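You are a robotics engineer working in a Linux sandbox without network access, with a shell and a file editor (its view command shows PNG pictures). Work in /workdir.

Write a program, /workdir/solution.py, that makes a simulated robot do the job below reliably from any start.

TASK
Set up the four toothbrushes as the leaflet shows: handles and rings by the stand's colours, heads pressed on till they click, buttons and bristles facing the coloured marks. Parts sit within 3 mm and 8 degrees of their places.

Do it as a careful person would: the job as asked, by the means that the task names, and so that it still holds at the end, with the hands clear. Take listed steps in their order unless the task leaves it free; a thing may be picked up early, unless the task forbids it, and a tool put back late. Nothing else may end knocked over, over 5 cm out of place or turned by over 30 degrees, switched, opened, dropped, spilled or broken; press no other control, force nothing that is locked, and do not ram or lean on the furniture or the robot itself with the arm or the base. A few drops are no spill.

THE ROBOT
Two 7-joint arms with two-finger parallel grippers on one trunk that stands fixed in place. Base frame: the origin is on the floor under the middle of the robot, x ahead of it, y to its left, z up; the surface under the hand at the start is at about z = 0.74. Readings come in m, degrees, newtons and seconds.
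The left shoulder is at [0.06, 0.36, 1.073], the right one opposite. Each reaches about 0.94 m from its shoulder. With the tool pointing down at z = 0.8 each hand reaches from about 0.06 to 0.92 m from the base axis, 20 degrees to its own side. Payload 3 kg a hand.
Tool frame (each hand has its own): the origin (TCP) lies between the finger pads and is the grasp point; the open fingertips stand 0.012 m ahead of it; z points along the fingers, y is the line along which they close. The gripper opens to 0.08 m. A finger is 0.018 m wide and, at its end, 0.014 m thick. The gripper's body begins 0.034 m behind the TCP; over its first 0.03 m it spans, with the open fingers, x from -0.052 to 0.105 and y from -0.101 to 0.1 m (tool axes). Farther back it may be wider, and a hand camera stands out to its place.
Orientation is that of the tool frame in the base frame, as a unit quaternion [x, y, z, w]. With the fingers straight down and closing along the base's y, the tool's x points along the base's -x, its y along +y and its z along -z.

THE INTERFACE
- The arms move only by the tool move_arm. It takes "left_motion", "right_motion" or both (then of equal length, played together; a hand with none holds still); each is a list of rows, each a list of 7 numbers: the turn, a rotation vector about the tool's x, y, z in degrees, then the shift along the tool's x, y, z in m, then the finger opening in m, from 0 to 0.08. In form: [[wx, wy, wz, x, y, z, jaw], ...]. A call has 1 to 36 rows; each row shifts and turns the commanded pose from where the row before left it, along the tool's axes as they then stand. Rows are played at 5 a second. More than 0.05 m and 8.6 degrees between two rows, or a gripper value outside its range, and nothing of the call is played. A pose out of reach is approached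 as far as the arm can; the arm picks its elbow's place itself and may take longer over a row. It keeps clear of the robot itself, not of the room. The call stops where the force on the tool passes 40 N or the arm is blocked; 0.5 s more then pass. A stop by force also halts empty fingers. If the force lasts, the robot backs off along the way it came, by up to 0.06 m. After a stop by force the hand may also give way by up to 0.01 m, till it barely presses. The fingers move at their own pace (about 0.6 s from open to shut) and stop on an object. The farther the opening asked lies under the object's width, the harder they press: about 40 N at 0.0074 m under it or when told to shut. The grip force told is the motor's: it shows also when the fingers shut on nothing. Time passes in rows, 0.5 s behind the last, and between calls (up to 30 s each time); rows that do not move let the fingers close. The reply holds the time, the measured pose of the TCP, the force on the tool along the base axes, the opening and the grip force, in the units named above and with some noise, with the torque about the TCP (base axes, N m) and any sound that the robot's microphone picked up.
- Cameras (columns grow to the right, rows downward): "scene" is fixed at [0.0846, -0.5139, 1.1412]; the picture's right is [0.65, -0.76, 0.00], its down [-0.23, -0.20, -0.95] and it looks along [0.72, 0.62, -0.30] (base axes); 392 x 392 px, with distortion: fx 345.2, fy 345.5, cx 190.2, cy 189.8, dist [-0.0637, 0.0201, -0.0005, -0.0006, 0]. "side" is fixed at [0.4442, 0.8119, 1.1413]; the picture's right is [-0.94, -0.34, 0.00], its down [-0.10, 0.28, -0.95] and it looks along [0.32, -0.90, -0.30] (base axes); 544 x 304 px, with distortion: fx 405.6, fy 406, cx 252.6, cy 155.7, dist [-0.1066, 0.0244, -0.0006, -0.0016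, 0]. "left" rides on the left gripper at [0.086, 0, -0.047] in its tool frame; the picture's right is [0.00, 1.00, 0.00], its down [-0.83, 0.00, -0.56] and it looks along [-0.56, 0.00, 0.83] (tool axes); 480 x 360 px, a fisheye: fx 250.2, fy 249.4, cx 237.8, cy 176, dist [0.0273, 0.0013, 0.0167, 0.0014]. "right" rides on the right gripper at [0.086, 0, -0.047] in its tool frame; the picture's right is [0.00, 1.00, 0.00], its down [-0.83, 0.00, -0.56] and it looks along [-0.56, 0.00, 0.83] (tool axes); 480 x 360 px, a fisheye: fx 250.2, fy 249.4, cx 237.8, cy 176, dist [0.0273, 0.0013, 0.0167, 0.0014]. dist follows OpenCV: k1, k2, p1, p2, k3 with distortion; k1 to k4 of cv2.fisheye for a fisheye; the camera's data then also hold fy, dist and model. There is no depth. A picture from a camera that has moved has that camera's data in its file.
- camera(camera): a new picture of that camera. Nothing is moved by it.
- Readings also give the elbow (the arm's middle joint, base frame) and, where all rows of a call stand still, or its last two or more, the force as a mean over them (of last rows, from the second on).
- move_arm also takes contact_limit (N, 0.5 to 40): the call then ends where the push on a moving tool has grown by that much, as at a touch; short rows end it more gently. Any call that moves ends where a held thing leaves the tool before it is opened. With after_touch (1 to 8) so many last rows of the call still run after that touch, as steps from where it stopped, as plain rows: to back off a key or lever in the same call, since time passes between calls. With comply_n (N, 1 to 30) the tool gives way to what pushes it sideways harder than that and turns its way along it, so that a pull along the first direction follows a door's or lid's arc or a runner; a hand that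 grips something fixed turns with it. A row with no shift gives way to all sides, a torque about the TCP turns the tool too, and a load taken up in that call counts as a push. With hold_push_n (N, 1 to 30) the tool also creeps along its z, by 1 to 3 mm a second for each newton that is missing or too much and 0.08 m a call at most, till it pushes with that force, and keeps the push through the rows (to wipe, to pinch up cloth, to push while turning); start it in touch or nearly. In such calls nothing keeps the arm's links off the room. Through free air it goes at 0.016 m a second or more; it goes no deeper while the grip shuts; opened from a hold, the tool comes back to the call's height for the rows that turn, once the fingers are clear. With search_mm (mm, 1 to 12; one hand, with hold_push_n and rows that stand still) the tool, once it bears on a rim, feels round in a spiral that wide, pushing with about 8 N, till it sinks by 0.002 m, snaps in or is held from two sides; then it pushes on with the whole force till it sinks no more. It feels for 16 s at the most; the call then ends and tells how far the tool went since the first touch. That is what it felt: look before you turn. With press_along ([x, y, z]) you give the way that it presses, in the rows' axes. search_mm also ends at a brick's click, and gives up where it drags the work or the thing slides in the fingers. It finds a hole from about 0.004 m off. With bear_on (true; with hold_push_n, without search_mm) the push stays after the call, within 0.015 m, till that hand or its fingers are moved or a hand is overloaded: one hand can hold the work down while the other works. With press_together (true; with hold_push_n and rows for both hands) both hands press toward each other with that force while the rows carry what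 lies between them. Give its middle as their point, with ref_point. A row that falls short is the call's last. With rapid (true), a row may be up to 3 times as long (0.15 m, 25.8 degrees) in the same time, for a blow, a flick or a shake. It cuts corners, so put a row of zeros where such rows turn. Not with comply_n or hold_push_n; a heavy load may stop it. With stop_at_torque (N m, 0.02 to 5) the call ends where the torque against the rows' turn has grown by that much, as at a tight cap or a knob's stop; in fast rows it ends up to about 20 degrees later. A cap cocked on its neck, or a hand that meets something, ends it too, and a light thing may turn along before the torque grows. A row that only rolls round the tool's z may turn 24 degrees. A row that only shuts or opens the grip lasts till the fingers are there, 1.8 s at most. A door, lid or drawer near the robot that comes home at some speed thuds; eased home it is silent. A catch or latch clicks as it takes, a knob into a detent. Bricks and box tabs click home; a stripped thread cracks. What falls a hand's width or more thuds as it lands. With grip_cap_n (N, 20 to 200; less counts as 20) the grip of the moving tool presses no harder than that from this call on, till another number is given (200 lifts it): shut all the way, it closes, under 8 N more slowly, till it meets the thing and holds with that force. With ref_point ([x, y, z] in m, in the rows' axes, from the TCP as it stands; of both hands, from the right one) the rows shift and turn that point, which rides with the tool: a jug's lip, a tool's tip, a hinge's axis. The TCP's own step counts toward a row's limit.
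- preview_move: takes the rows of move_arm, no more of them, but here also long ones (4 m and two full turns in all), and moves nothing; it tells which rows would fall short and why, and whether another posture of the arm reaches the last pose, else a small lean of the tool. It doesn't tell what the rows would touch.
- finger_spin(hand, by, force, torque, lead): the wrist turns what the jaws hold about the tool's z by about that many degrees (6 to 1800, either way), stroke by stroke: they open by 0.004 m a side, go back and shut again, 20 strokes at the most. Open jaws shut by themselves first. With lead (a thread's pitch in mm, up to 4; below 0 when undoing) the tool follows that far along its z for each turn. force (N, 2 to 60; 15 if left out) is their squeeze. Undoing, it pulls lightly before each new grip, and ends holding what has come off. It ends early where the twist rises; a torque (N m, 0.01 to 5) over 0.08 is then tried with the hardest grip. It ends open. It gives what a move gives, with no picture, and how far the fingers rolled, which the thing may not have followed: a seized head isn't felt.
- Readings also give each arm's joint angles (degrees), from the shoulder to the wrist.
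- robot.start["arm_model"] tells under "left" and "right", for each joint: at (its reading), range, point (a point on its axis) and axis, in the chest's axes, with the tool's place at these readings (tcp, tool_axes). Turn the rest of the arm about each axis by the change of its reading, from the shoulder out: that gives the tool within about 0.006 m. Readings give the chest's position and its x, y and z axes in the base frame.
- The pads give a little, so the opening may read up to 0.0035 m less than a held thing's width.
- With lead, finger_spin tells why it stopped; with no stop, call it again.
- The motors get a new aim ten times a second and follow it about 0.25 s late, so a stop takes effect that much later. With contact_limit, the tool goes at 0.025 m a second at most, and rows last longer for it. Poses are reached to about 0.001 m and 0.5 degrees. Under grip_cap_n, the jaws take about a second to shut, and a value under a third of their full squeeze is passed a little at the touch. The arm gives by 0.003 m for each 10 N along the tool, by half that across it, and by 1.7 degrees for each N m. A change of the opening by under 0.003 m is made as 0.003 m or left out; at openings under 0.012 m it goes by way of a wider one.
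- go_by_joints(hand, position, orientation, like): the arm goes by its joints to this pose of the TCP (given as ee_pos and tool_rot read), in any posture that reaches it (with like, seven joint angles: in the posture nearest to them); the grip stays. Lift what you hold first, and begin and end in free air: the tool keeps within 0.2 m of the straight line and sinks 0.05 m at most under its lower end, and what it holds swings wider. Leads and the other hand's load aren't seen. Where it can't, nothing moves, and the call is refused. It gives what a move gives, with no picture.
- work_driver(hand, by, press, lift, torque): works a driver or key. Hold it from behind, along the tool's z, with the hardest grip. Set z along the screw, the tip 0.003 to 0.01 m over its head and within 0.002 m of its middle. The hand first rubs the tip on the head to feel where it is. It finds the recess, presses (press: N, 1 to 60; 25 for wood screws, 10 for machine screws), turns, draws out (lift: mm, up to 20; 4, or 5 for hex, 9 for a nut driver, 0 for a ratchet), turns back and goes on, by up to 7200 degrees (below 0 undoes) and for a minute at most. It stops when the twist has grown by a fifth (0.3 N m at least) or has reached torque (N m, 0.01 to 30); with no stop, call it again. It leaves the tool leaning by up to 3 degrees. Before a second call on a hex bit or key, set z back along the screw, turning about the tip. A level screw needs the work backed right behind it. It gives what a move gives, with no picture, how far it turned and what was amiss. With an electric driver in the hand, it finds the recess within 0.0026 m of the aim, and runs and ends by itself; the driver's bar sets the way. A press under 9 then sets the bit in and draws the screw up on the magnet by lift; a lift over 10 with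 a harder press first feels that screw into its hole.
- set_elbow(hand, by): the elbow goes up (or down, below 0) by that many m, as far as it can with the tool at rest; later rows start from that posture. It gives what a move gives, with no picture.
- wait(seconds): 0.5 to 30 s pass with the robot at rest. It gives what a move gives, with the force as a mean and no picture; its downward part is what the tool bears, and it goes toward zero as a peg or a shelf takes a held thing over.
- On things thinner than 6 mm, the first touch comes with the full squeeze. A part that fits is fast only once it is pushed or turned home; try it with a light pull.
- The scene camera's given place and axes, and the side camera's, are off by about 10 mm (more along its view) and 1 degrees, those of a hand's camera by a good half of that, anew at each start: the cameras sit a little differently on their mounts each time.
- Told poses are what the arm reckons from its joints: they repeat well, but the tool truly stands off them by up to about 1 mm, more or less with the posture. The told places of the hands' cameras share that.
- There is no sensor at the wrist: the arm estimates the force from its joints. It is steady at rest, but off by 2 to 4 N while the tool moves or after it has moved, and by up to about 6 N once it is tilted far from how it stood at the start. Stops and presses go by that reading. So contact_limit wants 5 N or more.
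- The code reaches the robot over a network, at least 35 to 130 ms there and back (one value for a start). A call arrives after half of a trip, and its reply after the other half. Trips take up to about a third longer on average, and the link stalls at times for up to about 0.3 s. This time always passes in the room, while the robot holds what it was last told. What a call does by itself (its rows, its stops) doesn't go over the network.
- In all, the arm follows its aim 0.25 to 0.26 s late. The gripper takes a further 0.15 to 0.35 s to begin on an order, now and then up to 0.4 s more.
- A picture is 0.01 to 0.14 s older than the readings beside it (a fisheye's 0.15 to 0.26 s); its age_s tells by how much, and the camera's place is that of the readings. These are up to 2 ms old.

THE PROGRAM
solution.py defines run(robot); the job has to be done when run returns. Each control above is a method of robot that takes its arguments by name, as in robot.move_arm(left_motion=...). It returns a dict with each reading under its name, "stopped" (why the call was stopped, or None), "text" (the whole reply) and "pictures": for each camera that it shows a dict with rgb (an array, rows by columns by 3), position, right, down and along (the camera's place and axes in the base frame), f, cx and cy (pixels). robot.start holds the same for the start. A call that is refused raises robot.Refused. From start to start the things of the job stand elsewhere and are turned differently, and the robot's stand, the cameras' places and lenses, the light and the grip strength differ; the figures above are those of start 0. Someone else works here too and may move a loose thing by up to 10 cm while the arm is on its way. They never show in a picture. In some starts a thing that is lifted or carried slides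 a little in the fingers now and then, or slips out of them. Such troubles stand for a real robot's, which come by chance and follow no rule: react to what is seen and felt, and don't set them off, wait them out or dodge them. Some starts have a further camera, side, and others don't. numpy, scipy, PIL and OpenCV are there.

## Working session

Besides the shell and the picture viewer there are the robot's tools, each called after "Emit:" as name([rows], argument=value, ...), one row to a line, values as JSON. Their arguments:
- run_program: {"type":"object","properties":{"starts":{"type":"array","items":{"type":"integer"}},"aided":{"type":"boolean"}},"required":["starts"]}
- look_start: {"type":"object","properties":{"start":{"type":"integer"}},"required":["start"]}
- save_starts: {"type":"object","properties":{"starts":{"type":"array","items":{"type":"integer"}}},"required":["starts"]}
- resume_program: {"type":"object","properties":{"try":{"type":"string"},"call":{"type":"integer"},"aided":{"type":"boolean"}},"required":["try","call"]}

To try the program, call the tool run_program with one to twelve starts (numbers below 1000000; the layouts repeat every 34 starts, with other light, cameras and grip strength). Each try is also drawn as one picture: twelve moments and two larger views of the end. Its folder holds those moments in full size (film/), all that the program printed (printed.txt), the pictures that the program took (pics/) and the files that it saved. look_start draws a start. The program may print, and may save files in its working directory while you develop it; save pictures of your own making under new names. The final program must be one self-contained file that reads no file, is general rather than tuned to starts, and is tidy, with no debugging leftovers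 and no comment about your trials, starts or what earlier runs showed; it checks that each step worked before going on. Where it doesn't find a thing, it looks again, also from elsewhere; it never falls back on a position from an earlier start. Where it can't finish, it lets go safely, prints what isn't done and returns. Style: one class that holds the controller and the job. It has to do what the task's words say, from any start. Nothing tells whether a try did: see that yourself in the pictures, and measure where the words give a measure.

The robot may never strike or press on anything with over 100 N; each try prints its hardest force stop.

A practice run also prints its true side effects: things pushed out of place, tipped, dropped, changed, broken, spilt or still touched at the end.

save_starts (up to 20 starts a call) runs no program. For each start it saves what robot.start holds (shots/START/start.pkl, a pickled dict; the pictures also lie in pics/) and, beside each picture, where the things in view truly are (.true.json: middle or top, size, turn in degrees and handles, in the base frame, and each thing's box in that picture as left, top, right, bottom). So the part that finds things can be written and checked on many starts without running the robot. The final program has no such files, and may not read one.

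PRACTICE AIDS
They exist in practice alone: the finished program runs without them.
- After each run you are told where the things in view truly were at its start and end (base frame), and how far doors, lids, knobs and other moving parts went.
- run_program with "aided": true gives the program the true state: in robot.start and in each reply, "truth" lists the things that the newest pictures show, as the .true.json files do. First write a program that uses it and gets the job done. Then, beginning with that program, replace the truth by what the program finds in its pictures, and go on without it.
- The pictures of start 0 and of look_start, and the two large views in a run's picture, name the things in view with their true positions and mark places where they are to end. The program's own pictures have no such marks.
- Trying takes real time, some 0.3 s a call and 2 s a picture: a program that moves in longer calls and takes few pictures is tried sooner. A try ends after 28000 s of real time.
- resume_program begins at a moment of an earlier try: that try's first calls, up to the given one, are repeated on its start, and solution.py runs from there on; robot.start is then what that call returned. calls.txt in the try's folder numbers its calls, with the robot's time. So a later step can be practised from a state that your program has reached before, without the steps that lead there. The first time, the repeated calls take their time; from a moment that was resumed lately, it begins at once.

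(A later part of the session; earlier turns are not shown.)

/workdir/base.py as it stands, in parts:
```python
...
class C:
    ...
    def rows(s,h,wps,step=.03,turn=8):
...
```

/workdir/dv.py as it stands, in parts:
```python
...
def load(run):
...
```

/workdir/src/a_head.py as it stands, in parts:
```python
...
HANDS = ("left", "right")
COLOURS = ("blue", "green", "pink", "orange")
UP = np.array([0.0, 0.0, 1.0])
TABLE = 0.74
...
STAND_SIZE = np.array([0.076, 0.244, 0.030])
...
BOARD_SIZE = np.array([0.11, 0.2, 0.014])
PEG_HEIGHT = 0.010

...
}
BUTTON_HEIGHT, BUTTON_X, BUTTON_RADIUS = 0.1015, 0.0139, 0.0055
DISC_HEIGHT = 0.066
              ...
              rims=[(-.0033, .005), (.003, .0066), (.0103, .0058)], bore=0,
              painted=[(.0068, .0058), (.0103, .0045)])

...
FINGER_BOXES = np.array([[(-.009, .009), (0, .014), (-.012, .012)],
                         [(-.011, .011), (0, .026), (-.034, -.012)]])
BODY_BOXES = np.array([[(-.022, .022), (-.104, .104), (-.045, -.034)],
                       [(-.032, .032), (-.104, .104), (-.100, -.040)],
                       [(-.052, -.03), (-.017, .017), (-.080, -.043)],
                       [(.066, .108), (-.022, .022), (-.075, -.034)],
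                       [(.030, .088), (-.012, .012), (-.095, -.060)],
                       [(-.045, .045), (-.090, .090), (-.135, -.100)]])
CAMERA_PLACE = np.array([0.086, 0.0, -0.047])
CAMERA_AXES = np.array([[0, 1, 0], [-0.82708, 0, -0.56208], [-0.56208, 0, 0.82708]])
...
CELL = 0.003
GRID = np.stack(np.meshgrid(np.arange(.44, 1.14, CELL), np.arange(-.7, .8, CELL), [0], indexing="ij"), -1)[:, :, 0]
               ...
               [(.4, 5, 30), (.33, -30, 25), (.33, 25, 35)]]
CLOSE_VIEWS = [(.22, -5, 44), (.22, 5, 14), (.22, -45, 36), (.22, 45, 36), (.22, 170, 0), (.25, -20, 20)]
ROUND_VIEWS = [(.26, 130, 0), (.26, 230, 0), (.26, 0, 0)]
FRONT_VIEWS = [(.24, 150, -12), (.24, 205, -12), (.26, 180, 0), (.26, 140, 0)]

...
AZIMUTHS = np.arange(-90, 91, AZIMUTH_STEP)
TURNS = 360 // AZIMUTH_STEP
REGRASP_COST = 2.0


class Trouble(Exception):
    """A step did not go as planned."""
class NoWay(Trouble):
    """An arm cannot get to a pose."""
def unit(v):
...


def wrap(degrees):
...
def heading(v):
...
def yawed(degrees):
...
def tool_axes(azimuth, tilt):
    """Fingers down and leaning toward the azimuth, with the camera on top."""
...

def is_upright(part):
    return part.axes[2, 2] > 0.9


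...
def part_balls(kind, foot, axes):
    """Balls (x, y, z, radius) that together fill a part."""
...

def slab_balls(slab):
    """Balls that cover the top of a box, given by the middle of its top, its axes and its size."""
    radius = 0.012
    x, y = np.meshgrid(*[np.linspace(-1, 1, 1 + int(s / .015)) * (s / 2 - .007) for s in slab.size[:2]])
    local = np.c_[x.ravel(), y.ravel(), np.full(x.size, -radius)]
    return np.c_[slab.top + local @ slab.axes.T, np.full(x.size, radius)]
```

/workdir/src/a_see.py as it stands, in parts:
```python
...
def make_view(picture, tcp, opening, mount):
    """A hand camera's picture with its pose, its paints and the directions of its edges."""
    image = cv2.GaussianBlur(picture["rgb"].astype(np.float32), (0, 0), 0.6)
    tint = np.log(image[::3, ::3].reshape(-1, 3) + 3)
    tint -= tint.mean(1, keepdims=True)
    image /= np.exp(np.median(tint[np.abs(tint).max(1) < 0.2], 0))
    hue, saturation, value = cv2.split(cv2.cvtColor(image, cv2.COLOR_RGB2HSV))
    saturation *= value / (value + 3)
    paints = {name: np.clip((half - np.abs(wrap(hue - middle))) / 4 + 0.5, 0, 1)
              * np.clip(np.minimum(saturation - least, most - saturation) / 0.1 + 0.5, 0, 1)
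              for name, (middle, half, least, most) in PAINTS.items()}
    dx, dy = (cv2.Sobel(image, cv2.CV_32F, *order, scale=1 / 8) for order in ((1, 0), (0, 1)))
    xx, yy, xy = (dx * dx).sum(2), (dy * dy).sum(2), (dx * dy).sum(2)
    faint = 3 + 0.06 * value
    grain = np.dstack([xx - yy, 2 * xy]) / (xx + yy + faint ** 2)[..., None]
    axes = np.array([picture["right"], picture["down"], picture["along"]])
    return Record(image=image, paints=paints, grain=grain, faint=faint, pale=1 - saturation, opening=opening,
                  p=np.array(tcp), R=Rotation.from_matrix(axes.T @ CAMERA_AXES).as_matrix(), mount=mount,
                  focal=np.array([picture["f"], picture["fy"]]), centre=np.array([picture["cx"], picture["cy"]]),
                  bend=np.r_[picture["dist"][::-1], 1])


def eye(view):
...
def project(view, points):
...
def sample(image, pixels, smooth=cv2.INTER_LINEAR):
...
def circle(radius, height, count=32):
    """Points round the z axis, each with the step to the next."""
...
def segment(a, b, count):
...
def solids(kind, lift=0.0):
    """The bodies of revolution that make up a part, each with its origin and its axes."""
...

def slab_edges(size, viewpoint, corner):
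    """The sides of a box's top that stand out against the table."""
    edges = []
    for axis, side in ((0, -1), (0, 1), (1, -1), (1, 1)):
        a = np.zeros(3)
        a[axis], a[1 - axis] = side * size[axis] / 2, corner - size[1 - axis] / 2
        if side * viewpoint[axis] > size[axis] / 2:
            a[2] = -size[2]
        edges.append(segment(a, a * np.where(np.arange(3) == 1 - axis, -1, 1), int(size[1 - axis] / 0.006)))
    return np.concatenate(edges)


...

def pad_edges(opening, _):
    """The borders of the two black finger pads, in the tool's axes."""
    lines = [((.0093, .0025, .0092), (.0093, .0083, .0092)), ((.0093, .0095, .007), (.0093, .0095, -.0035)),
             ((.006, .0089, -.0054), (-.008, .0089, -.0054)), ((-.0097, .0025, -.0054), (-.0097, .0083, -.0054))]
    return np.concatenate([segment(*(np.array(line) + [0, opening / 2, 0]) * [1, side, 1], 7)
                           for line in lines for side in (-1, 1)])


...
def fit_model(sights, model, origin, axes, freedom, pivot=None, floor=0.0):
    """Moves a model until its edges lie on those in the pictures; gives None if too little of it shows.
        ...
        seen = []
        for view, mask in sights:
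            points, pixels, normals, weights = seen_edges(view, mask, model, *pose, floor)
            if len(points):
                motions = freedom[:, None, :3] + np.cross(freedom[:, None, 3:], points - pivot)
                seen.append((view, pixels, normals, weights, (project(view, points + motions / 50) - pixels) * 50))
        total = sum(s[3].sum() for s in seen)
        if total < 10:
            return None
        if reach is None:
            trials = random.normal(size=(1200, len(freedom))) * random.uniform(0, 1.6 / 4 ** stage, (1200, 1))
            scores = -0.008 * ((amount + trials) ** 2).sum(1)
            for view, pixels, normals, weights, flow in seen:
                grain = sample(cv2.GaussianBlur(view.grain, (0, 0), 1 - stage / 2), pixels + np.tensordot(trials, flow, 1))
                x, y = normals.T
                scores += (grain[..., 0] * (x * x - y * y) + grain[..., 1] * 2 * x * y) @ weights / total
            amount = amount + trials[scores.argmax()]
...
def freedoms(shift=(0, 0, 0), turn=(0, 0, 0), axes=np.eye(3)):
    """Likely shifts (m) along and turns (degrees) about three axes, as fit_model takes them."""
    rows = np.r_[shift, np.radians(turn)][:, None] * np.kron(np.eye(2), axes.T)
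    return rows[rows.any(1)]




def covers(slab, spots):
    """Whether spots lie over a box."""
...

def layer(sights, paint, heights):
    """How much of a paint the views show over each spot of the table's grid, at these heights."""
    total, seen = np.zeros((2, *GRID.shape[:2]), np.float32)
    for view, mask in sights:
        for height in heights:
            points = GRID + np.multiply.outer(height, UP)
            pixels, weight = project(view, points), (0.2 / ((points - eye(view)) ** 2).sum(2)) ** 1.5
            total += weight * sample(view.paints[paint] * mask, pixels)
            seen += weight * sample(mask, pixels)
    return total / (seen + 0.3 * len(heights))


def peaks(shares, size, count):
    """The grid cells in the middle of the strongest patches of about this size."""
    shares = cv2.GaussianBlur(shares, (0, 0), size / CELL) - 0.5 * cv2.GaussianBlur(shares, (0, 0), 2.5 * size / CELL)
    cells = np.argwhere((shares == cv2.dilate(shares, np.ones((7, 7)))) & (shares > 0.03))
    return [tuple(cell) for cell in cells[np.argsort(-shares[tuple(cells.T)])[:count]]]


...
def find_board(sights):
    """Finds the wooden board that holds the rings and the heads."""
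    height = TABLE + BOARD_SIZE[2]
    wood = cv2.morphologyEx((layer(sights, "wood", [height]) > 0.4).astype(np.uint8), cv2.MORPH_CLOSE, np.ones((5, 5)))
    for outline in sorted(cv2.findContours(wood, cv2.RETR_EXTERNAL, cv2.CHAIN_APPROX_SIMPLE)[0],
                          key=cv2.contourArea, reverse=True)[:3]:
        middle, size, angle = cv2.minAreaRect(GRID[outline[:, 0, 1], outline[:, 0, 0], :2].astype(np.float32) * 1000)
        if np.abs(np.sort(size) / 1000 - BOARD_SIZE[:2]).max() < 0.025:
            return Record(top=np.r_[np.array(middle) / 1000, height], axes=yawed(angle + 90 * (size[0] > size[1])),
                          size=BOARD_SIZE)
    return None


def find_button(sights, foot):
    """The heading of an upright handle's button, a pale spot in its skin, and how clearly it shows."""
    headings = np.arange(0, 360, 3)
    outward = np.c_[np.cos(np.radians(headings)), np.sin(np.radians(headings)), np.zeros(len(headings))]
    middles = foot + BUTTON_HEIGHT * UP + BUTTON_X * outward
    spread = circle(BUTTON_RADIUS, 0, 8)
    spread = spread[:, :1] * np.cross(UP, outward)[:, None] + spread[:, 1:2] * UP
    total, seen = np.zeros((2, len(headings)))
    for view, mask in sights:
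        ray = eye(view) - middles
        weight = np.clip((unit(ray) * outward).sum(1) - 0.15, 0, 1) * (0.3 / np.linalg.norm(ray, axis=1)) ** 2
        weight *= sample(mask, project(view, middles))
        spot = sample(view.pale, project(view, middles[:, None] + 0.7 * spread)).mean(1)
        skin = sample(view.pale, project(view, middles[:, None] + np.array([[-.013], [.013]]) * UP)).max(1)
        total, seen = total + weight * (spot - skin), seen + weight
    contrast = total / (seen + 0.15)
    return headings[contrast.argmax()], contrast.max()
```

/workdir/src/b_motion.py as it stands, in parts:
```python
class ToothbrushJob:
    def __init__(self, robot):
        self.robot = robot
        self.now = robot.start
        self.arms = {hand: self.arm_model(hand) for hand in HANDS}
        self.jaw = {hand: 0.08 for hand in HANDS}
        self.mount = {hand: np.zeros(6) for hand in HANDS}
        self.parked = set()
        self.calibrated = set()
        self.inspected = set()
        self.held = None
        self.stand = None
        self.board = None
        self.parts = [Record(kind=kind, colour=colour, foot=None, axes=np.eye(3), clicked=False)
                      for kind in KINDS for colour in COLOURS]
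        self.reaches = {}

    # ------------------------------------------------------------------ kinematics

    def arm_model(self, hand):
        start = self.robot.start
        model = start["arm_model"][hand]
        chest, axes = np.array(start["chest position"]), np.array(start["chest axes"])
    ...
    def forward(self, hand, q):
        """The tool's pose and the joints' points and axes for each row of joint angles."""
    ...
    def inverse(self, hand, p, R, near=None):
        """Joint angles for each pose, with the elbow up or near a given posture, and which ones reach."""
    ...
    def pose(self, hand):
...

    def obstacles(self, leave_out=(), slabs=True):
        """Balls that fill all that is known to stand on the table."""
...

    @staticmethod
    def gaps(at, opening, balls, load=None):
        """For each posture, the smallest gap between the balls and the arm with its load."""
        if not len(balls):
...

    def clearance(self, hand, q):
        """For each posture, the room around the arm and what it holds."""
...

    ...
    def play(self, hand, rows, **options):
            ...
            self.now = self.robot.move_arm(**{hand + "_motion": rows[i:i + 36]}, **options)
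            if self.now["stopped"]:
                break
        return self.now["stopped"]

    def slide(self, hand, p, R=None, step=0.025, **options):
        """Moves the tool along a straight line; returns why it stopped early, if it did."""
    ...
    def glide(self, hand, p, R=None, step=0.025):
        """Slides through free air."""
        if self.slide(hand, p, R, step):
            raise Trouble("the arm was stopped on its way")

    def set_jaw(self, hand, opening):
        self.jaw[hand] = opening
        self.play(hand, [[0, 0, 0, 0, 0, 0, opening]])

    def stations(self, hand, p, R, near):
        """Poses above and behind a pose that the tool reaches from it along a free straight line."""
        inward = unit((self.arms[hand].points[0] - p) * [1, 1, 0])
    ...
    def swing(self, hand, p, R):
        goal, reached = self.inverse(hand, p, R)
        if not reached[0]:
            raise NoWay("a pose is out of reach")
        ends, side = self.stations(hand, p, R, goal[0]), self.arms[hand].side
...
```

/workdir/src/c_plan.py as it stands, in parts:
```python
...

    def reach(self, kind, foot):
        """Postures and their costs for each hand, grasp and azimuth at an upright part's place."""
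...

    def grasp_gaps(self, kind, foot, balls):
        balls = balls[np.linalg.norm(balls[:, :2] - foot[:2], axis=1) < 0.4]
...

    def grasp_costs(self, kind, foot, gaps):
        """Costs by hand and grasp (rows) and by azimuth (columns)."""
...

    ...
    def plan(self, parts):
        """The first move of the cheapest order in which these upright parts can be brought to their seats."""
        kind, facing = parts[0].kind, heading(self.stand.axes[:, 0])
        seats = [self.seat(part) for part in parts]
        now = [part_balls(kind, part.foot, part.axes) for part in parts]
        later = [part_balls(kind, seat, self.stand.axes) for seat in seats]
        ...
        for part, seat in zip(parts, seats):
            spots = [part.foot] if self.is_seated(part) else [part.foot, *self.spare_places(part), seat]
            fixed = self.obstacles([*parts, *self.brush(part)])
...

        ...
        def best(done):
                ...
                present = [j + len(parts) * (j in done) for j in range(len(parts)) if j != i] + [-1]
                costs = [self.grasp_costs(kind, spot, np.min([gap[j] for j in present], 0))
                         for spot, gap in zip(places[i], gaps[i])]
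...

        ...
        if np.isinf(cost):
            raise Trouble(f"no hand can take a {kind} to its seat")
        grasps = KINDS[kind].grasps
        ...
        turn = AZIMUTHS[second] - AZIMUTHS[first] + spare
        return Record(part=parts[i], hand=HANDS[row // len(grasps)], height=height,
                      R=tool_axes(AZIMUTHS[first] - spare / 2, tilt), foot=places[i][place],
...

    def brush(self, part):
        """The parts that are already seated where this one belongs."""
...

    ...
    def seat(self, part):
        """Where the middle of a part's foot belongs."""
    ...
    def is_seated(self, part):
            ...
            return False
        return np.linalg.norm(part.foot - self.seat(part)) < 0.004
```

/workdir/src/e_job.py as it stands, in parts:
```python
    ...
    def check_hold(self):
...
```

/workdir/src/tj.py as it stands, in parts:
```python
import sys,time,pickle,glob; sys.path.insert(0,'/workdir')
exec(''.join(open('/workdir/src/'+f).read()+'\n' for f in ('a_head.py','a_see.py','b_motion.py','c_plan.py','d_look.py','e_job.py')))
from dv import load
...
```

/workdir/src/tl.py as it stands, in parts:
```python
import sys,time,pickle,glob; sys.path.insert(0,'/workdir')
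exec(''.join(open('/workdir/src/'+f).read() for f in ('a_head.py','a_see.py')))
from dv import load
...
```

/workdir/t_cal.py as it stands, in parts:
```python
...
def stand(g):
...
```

```bash
cd /workdir/src && cp -r /workdir/src /workdir/old/src_015 && cat > ed.py <<'E'
def sub(f,a,b):
    s=open('/workdir/src/'+f).read(); assert s.count(a)==1,(f,a,s.count(a)); open('/workdir/src/'+f,'w').write(s.replace(a,b))
def between(f,a,z,b):
    "replace from the start of a up to the start of z (None: the end)"
    s=open('/workdir/src/'+f).read(); assert s.count(a)==1,(f,a,s.count(a)); i=s.index(a); j=len(s) if z is None else s.index(z,i+1)
    open('/workdir/src/'+f,'w').write(s[:i]+b+s[j:])
E
python - <<'E'
from ed import *
f='a_head.py'
between(f,'PEG_HEIGHT = 0.010','BUTTON_HEIGHT, BUTTON_X','''PEGS = np.array(list(product((-.028, .028), (-.075, -.025, .025, .075), [.010])))
LEAFLET_SIZE, LEAFLET_LEAN = np.array([0.297, 0.42, 0.002]), 28

# A part has its origin in the middle of its foot, z along it and x toward its button or bristles.
#   profile, rims, painted, white: (height, radius) pairs of its outline, its round edges and its skin
#   paint_heights: where its colour is     sight: the distance up to which it can be measured
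#   grasps: (tool's tilt, TCP's height, extra cost) while it stands     holds: heights to take it by otherwise
#   width: between the pads                opening: of the fingers when they come and go
#   seat: height of its foot on a handle   depth: how far it is lifted to come off its place
#   mouth, inside: the heights over the end of its way at which it enters and at which it is surely in
KINDS = {
    "handle": Record(
        profile=[(0, .0137), (.06, .0142), (.1284, .0127), (.139, .0112), (.1485, .0085), (.1486, .0051),
                 (.155, .0051), (.1563, .004), (.1564, .002), (.175, .002)],
        rims=[(0, .0137), (.1284, .0127), (.1485, .0085), (.1486, .0051), (.1563, .004), (.175, .002)], bore=0,
        painted=[(.006, .0137), (.035, .014), (.06, .0142), (.085, .0137), (.122, .013)],
        white=[(.134, .012), (.144, .01)], paint_heights=[.025, .064, .103], sight=.55,
        grasps=[(20, .145, 2), (30, .141, 1), (40, .140, .7), (40, .133, 0), (50, .132, .2)],
        holds=[.015, .035, .055, .075, .122, .134],
        length=.175, width=.025, opening=.044, seat=0, depth=.022, mouth=.022, inside=.008),
    "ring": Record(
        profile=[(0, .0083), (.008, .0084)],
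        rims=[(0, .0082), (0, .0056), (.008, .0084), (.008, .0056)], bore=.0056,
        painted=[(0, .007), (.004, .0084), (.008, .007)], white=[], paint_heights=[.006], sight=.3,
        grasps=[(20, .010, .3), (30, .011, 0), (40, .011, 0), (25, .0156, 2), (38, .016, 2)],
        holds=[.004],
        length=.008, width=.017, opening=.032, seat=.148, depth=.027, mouth=.006, inside=.002),
    "head": Record(
        profile=[(0, .007), (.012, .007), (.025, .0062), (.04, .0042), (.05, .0033), (.062, .0033)],
        rims=[(0, .007)], bore=0,
        painted=[], white=[(.003, .007), (.015, .007), (.03, .005), (.045, .003), (.058, .003)],
        paint_heights=[.066], sight=.3,
        grasps=[(20, .051, .2), (30, .051, 0), (40, .051, .1)],
        holds=[.008, .02, .035, .049],
        length=.0726, width=.008, opening=.034, seat=.156, depth=.019, mouth=.019, inside=.0158),
}
''')
sub(f,'painted=[(.0068, .0058), (.0103, .0045)])','painted=[(.0068, .0058), (.0103, .0045)], white=[])')
sub(f,'CAMERA_PLACE = ','''FINGER_CORNERS, BODY_CORNERS = (np.array([corner for box in boxes for corner in product(*box)])
                                for boxes in (FINGER_BOXES, BODY_BOXES))
CAMERA_PLACE = ''')
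between(f,'CLOSE_VIEWS =','ROUND_VIEWS','''CLOSE_VIEWS = [(.22, -5, 44), (.22, 5, 14), (.22, -45, 36), (.22, 45, 36), (.22, 170, 0),
               (.27, -20, 35), (.27, 10, 10), (.27, 130, 0), (.27, 230, 0)]
''')
sub(f,'REGRASP_COST = 2.0\n','REGRASP_COST = 2.0\nMOST_SETBACKS, MOST_TROUBLES, MOST_MOVES = 6, 14, 60\n')
sub(f,'def is_upright(part):','''def tip_drop(R):
    """How far the fingertips reach below the TCP."""
    return 0.012 * np.abs(R[..., 2, 2]) + 0.009 * np.abs(R[..., 2, 0])


def is_upright(part):''')
between(f,'def slab_balls',None,'''def slab_balls(slab, radius):
    """Balls that cover the top of a box, given by the middle of its top, its axes and its size."""
    x, y = np.meshgrid(*[np.linspace(-1, 1, 1 + int(0.8 * s / radius)) * (s / 2 - 0.6 * radius) for s in slab.size[:2]])
    local = np.c_[x.ravel(), y.ravel(), np.full(x.size, -radius)]
    return np.c_[slab.top + local @ slab.axes.T, np.full(x.size, radius)]


''')
f='a_see.py'
sub(f,'''    dx, dy = (cv2.Sobel(''','''    grey = image.min(2) + 3
    paints["light"] = np.minimum(grey / np.percentile(grey, 97), 1)
    paints["white"] = np.clip((grey / cv2.GaussianBlur(grey, (0, 0), 10) - 1.05) / 0.4, 0, 1) * (saturation < 0.3)
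    dx, dy = (cv2.Sobel(''')
sub(f,'''def slab_edges(''','''def part_core(kind, skin):
    """Points a little under a part's painted or white skin."""
    return np.array([origin + axes @ point for body, origin, axes in solids(kind) for h, r in getattr(body, skin)
                     for point in circle(0.7 * r, h, 4)[:, :3]]).reshape(-1, 3)


def slab_edges(''')
sub(f,'''def pad_edges(''','''def leaflet_edges(_):
    """The leaflet's foot and sides, with the origin in the middle of its foot."""
    end = np.array([0, LEAFLET_SIZE[1] / 2, 0])
    slope = LEAFLET_SIZE[0] * np.array([np.sin(np.radians(LEAFLET_LEAN)), 0, np.cos(np.radians(LEAFLET_LEAN))])
    return np.concatenate([segment(-end, end, 40), segment(end, end + slope, 25), segment(-end, slope - end, 25)])


def pad_edges(''')
sub(f,'''    return rows[rows.any(1)]




''','''    return rows[rows.any(1)]


''')
between(f,'def layer(','def peaks(','''def share(sights, paint, points):
    """How much of a paint the views show at each point; near views count for more."""
    total, seen = np.zeros((2, *points.shape[:-1]), np.float32)
    for view, mask in sights:
        pixels, weight = project(view, points), (0.2 / ((points - eye(view)) ** 2).sum(-1)) ** 1.5
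        total += weight * sample(view.paints[paint] * mask, pixels)
        seen += weight * sample(mask, pixels)
    return total / (seen + 0.3)


def layer(sights, paint, heights):
    """How much of a paint the views show over each spot of the table's grid, at these heights."""
    return np.mean([share(sights, paint, GRID + np.multiply.outer(height, UP)) for height in heights], 0)


''')
between(f,'''            return Record(top=np.r_[np.array(middle) / 1000, height]''','def find_button','''            top, axes = np.r_[np.array(middle) / 1000, height], yawed(angle + 90 * (size[0] > size[1]))
            fit = fit_model(sights, partial(slab_edges, BOARD_SIZE, corner=0.005), top, axes,
                            freedoms((.004, .004, 0), (0, 0, 2)))
            if fit and fit.support > 0.4:
                top, axes = fit.origin, fit.axes
            return Record(top=top, axes=axes, size=BOARD_SIZE)
    return None


def find_leaflet(sights):
    """Finds the leaning leaflet by its light foot on the dark table."""
    light, guesses = layer(sights, "light", [TABLE]), []
    patch = np.moveaxis(np.mgrid[-85:86, -85:86], 0, -1) * CELL
    for turn in range(-40, 41, 2):
        behind, aside = np.moveaxis(patch @ yawed(turn)[:2, :2], -1, 0)
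        beyond = np.abs(aside) - LEAFLET_SIZE[1] / 2
        inside = (np.abs(behind - 0.01) < 0.01) & (beyond < 0)
        around = (np.abs(behind) < 0.02) & (beyond < 0.03) & ~inside
        match = cv2.filter2D(light, -1, inside / inside.sum() - around / around.sum())
        guesses.append((match.max(), turn, GRID.reshape(-1, 3)[match.argmax()] + TABLE * UP))
    for _, turn, foot in sorted(guesses, reverse=True)[:4]:
        fit = fit_model(sights, leaflet_edges, foot, yawed(turn), freedoms((.004, .008, 0), (0, 0, 1.5)))
        if fit and fit.support > 0.5:
            axes = fit.axes @ Rotation.from_euler("y", LEAFLET_LEAN - 90, degrees=True).as_matrix()
            return Record(top=fit.origin + axes[:, 0] * LEAFLET_SIZE[0] / 2, axes=axes, size=LEAFLET_SIZE)
    return None


''')
f='b_motion.py'
between(f,'        self.board = None','    # ------------------------------------------------------------------ kinematics','''        self.board = None
        self.leaflet = None
        self.parts = [Record(kind=kind, colour=colour, foot=None, axes=np.eye(3), near=None, clicked=False, setbacks=0)
                      for kind in KINDS for colour in COLOURS]
        self.concern = None
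        self.reaches = {}
        self.random = np.random.default_rng(0)

''')
between(f,'    def obstacles(','    def clearance(','''    def pegs(self):
        """The tops of the board's pegs."""
        return self.board.top + PEGS @ self.board.axes.T if self.board else np.zeros((0, 3))

    def ground(self, spots):
        return TABLE + STAND_SIZE[2] * covers(self.stand, spots) + BOARD_SIZE[2] * covers(self.board, spots)

    def obstacles(self, leave_out=(), only_parts=False):
        """Balls that fill all that is known to stand on the table."""
        balls = [part_balls(part.kind, part.foot, part.axes) for part in self.parts
                 if part.foot is not None and not any(part is other for other in leave_out)]
        if not only_parts:
            balls += [slab_balls(slab, radius) for slab, radius in
                      ((self.stand, .012), (self.board, .012), (self.leaflet, .022)) if slab]
            balls += [[[*peg - 0.002 * UP, 0.0055]] for peg in self.pegs()]
        return np.concatenate(balls + [np.zeros((0, 4))])

    @staticmethod
    def gaps(at, opening, balls, load=None):
        """For each posture, the smallest gap between the balls and the arm with its load."""
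        if not len(balls):
            return np.ones(len(at.p))
        local = (balls[:, :3] - at.p[:, None]) @ at.R
        gap = np.ones(local.shape[:2])
        for ball in [] if load is None else load:
            gap = np.minimum(gap, np.linalg.norm(local - ball[:3], axis=2) - ball[3])
        for boxes, spread in ((BODY_BOXES, 0), (FINGER_BOXES, np.reshape(opening, (-1, 1)) / 2)):
            local[..., 1] = np.abs(local[..., 1]) - spread
            for box in boxes:
                gap = np.minimum(gap, np.linalg.norm(local - np.clip(local, box[:, 0], box[:, 1]), axis=2))
        wrist, across, along = at.points[:, 5], at.axes[:, 5], at.R[:, :, 2]
        for a, b, radius in ((at.p - .17 * along, at.p - .25 * along, .05), (at.points[:, 3], wrist, .065),
                             (wrist - .07 * across, wrist + .07 * across, .06)):
            link, offset = (b - a)[:, None], balls[:, :3] - a[:, None]
            way = np.clip((offset * link).sum(2) / (link * link).sum(2), 0, 1)
            gap = np.minimum(gap, np.linalg.norm(offset - way[..., None] * link, axis=2) - radius)
        return (gap - balls[:, 3]).min(1)

    def headroom(self, at, opening, load=None):
        """For each posture, how high the arm and its load stay over the ground."""
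        finger = FINGER_CORNERS + np.reshape(opening, (-1, 1, 1)) * [0, 0.5, 0]
        corners = at.p[:, None] + np.concatenate([local @ at.R.transpose(0, 2, 1)
                                                  for local in (finger, finger * [1, -1, 1], BODY_CORNERS)], 1)
        room = (corners[..., 2] - self.ground(corners)).min(1)
        if load is not None:
            room = np.minimum(room, at.p[:, 2] + (at.R[:, 2] @ load[:, :3].T - load[:, 3]).min(1) - TABLE)
        return np.minimum(room, at.points[:, 5, 2] - .06 - .07 * np.abs(at.axes[:, 5, 2]) - TABLE)

''')
sub(f,'''        if self.slide(hand, p, R, step):
            raise Trouble("the arm was stopped on its way")
''','''        self.slide(hand, p, R, step)
        self.check_arrival()

    def check_arrival(self):
        if self.held:
            self.check_hold()
        if self.now["stopped"]:
            raise Trouble("the arm was stopped on its way")
''')
sub(f,'''            if self.now["stopped"]:
                raise Trouble("the arm was stopped on its way")
            if direct:''','''            self.check_arrival()
            if direct:''')
sub(f,'''        if not reached[0]:
            raise NoWay("a pose is out of reach")''','''        if not reached[0] or self.clearance(hand, goal)[0] < 0.008:
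            raise NoWay("a pose is out of reach")''')
f='c_plan.py'
between(f,'    def reach(','    def grasp_gaps','''    def postures(self, hand, p, R):
        """The arm at each of these poses, and the strain on it, which is infinite where it cannot come down there."""
        q, reached = self.inverse(hand, p, R)
        above, reached_above = self.inverse(hand, p + 0.06 * UP, R)
        bend, wrist = np.degrees(np.minimum(q, above)[:, [3, 5]].T)
        bearing = heading(p - self.arms[hand].points[0])
        strain = ((np.maximum(0, 50 - bend) / 16) ** 2 + (np.maximum(0, 5 - wrist) / 20) ** 2
                  + (bearing / 50) ** 2 + q[:, 2] ** 2 / 2 + q[:, 4] ** 2)
        smooth = np.abs(above - q).max(1) < 0.6
        return self.forward(hand, q), np.where(reached & reached_above & smooth, strain, np.inf)

    def reach(self, kind, foot):
        """Postures and their costs for each hand, grasp and azimuth at an upright part's place."""
        key = (kind, *np.round(foot / 0.003))
        if key not in self.reaches:
            shape, tables = KINDS[kind], []
            tilt, height, extra = np.repeat(shape.grasps, len(AZIMUTHS), 0).T
            azimuth = np.tile(AZIMUTHS, len(shape.grasps))
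            for hand in HANDS:
                at, strain = self.postures(hand, foot + height[:, None] * UP, tool_axes(azimuth, tilt))
                cost = strain + ((azimuth - heading(foot - self.arms[hand].points[0])) / 60) ** 2 + extra
                tables.append(Record(at=at, cost=np.where(self.headroom(at, shape.opening) > 0.0005, cost, np.inf)))
            self.reaches[key] = tables
        return self.reaches[key]

''')
between(f,'    def grasp_costs(','    @staticmethod\n    def route','''    def grasp_costs(self, part, foot, gaps):
        """Costs by hand and grasp (rows) and by azimuth (columns)."""
        cost = np.concatenate([table.cost for table in self.reach(part.kind, foot)])
        return (cost + self.crowding(part, gaps)).reshape(-1, len(AZIMUTHS))

    def crowding(self, part, gaps):
        """The cost of narrow gaps. After setbacks it is shuffled, so that another grasp gets its turn."""
        shuffle = self.random.uniform(0, 0.5 * max(0, part.setbacks - 1), len(gaps))
        return np.where(gaps > 0.0015, 3 * np.maximum(0, 1 - gaps / 0.012) ** 2 + shuffle, np.inf)

    def spare_places(self, part):
        """Free spots in front of the stand where a part can be set down, the handiest first."""
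        balls = self.obstacles([part])
        spots = [(self.stand.top + self.stand.axes @ [x, y, 0]) * [1, 1, 0] + TABLE * UP
                 for x in (0.11, 0.16) for y in np.arange(-0.3, 0.31, 0.06)]
        spots = [spot for spot in spots if np.linalg.norm(balls[:, :2] - spot[:2], axis=1).min() > 0.055]
        return sorted(spots, key=lambda spot: abs(spot[1]) + abs(spot[0] - 0.7))

''')
sub(f,'''"""The first move of the cheapest order in which these upright parts can be brought to their seats."""
        kind,''','''"""The first move of the cheapest order in which these upright parts can be brought to their seats."""
        if not parts:
            return None
        kind,''')
sub(f,'*self.spare_places(part), seat]','*self.spare_places(part)[:3], seat]')
sub(f,'self.grasp_costs(kind, spot,','self.grasp_costs(parts[i], spot,')
sub(f,'''            raise Trouble(f"no hand can take a {kind} to its seat")''','''            return None''')
between(f,'        return Record(part=parts[i]','    def brush(','''        goal = Record(foot=places[i][place], axes=yawed(heading(parts[i].axes[:, 0]) + turn),
                      is_seat=place == len(places[i]) - 1, in_place=place == 0)
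        return Record(part=parts[i], hand=HANDS[row // len(grasps)], height=height, offset=np.zeros(3),
                      R=tool_axes(AZIMUTHS[first] - spare / 2, tilt), opening=KINDS[kind].opening, goal=goal)

    def grasp_point(self, part, height, offset, R):
        """Where the TCP goes to take a part, with the fingertips kept off the ground."""
        p = part.foot + np.multiply.outer(height, part.axes[:, 2]) + offset
        p[..., 2] = np.maximum(p[..., 2], self.ground(p) + tip_drop(R) + 0.001)
        return p

    @staticmethod
    def hold_of(move, p, R):
        """How a part comes to sit between fingers that shut on it at this pose."""
        part = move.part
        middle, axes = (part.foot + move.height * part.axes[:, 2] - p) @ R * [1, 0, 1], R.T @ part.axes
        turn = unit(np.cross(axes[:, 2], axes[:, 2] * [1, 0, 1])) * np.arcsin(abs(axes[1, 2]))
        axes = Rotation.from_rotvec(turn).as_matrix() @ axes
        if part.kind == "ring" and axes[2, 2] > 0.1 * axes[0, 2]:
            axes = axes * [1, -1, -1]
        return Record(hand=move.hand, part=part, foot=middle - move.height * axes[:, 2], axes=axes,
                      opening=move.opening)

    def odd_grasps(self, part, balls):
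        """Moves that take a fallen or hemmed-in part in any way that there is room for, the cheapest first."""
        shape, upright = KINDS[part.kind], is_upright(part)
        skews = (0, -30, 30, -55, 55) if part.kind == "head" else (0,)
        turns = np.arange(0, 360, 15) if upright else np.add.outer((0, 180), skews).ravel()
        shifts = (0, -.005, .005) if upright else (0,)
        tilts = (-35, -20, 0, 20, 35, 45, 50)
        height, turn, tilt, shift = np.transpose(list(product(shape.holds, turns, tilts, shifts)))
        R = tool_axes(heading(part.axes[:, 2]) + turn, tilt)
        offset = shift[:, None] * np.cross(UP, R[:, :, 1])
        p = self.grasp_point(part, height, offset, R)
        skew = np.arcsin(np.abs(R[:, :, 1] @ part.axes[:, 2]))
        radius = np.interp(height - 0.009, *np.transpose(shape.profile))
        opening = 2 * radius / np.cos(skew) + 0.022 * np.tan(skew) + 0.012
        bite = part.foot[2] + height * part.axes[2, 2] - p[:, 2] + tip_drop(R)
        balls = np.r_[balls, part_balls(part.kind, part.foot, part.axes)]
        balls = balls[np.linalg.norm(balls[:, :2] - part.foot[:2], axis=1) < 0.45]
        moves = []
        for hand in HANDS:
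            at, cost = self.postures(hand, p, R)
            cost += self.crowding(part, self.gaps(at, opening, balls)) + 3 * skew + 100 * np.abs(shift)
            cost += 10 * np.abs(height - 0.4 * shape.length)
            free = np.isfinite(cost) & (bite > 0.0025) & (self.headroom(at, opening) > 0.0005)
            moves += [Record(part=part, hand=hand, height=height[i], offset=offset[i], p=p[i], R=R[i],
                             opening=opening[i], goal=None, cost=cost[i]) for i in np.flatnonzero(free)]
        return sorted(moves, key=lambda move: move.cost)

    def resting_places(self, held, balls, lying):
        """Goals on free spots where a part that is held like this can be stood or laid, the cheapest first.

        A ring that is let go at a slant falls flat by itself.
        """
        part, shape, spots = held.part, KINDS[held.part.kind], self.spare_places(held.part)
        slant = np.degrees(np.arctan2(held.axes[0, 2], -held.axes[2, 2]))
        tilt = slant - np.copysign(90, slant) if lying else np.clip(slant, -15, 45) if part.kind == "ring" else slant
        if not spots or abs(tilt) > 72 or (not lying and abs(slant - tilt) > 52):
            return []
        R = tool_axes(np.tile(np.arange(0, 360, 15), len(spots)), tilt)
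        axes, (heights, radii) = R @ held.axes, np.transpose(shape.profile)
        foot = np.repeat(spots, 24, 0) - axes[:, :, 2] * [1, 1, 0] * shape.length * 0.55
        foot[:, 2] -= (heights * axes[0, 2, 2] - radii * np.hypot(*axes[0, :2, 2])).min()
        lack = max(0, TABLE + 0.001 + tip_drop(R[0]) - (foot - R @ held.foot)[0, 2])
        if lack > 0.001 and not lying and part.kind != "ring":
            return []
        foot[:, 2] += lack
        at, cost = self.postures(held.hand, foot - R @ held.foot, R)
        free = np.flatnonzero(np.isfinite(cost) & (self.headroom(at, held.opening) > 0.0005))
        at = Record(**{name: values[free] for name, values in vars(at).items()})
        gaps = self.gaps(at, held.opening, balls, part_balls(part.kind, held.foot, held.axes))
        cost = cost[free] + 3 * np.maximum(0, 1 - gaps / 0.05) ** 2 + 4 * np.abs(foot[free, 1])
        if part.kind == "head" and not lying:
            cost += np.abs(wrap(heading(axes[free, :, 0]) - heading(self.stand.axes[:, 0]))) / 60
        return [Record(foot=foot[free[i]], axes=axes[free[i]], is_seat=False, in_place=False, cost=cost[i])
                for i in np.argsort(cost) if gaps[i] > 0.012]

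    def righting(self, moves, balls, known):
        """Of these moves, the best one after which the part can be stood up; `known` keeps what was worked out."""
        best, lowest = None, np.inf
        for move in moves:
            if move.cost > lowest - 1:
                break
            held = self.hold_of(move, move.p, move.R)
            key = move.hand, move.height, *np.round(held.axes[::2, 2] * 20)
            if key not in known:
                known[key] = min((goal.cost for goal in self.resting_places(held, balls, False)), default=np.inf)
            if move.cost + known[key] < lowest:
                best, lowest = move, move.cost + known[key]
        return best

    def rescue(self, parts):
        """A move that takes one of these fallen or hemmed-in parts away, if possible so that it can be stood up."""
        for part in parts:
            balls = self.obstacles([part])
            moves = self.odd_grasps(part, balls)
            if moves:
                return self.righting(moves, balls, {}) or moves[0]
        return None

    def ways_down(self, held):
        """Goals for a held part: standing if that can be done, else lying so that it can be stood up next."""
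        balls, known = self.obstacles([held.part]), {}
        yield from self.resting_places(held, balls, False)[:4]
        goals = self.resting_places(held, balls, True)
        for goal in goals[:60]:
            laid = Record(**{**vars(held.part), "foot": goal.foot, "axes": goal.axes})
            move = self.righting(self.odd_grasps(laid, balls), balls, known)
            if move and move.cost < 5:
                yield goal
        yield from goals[:2]

''')
sub(f,'''        return np.linalg.norm(part.foot - self.seat(part)) < 0.004''','''        return is_upright(part) and np.linalg.norm(part.foot - self.seat(part)) < 0.004''')
E
```

```text
(no output)
```

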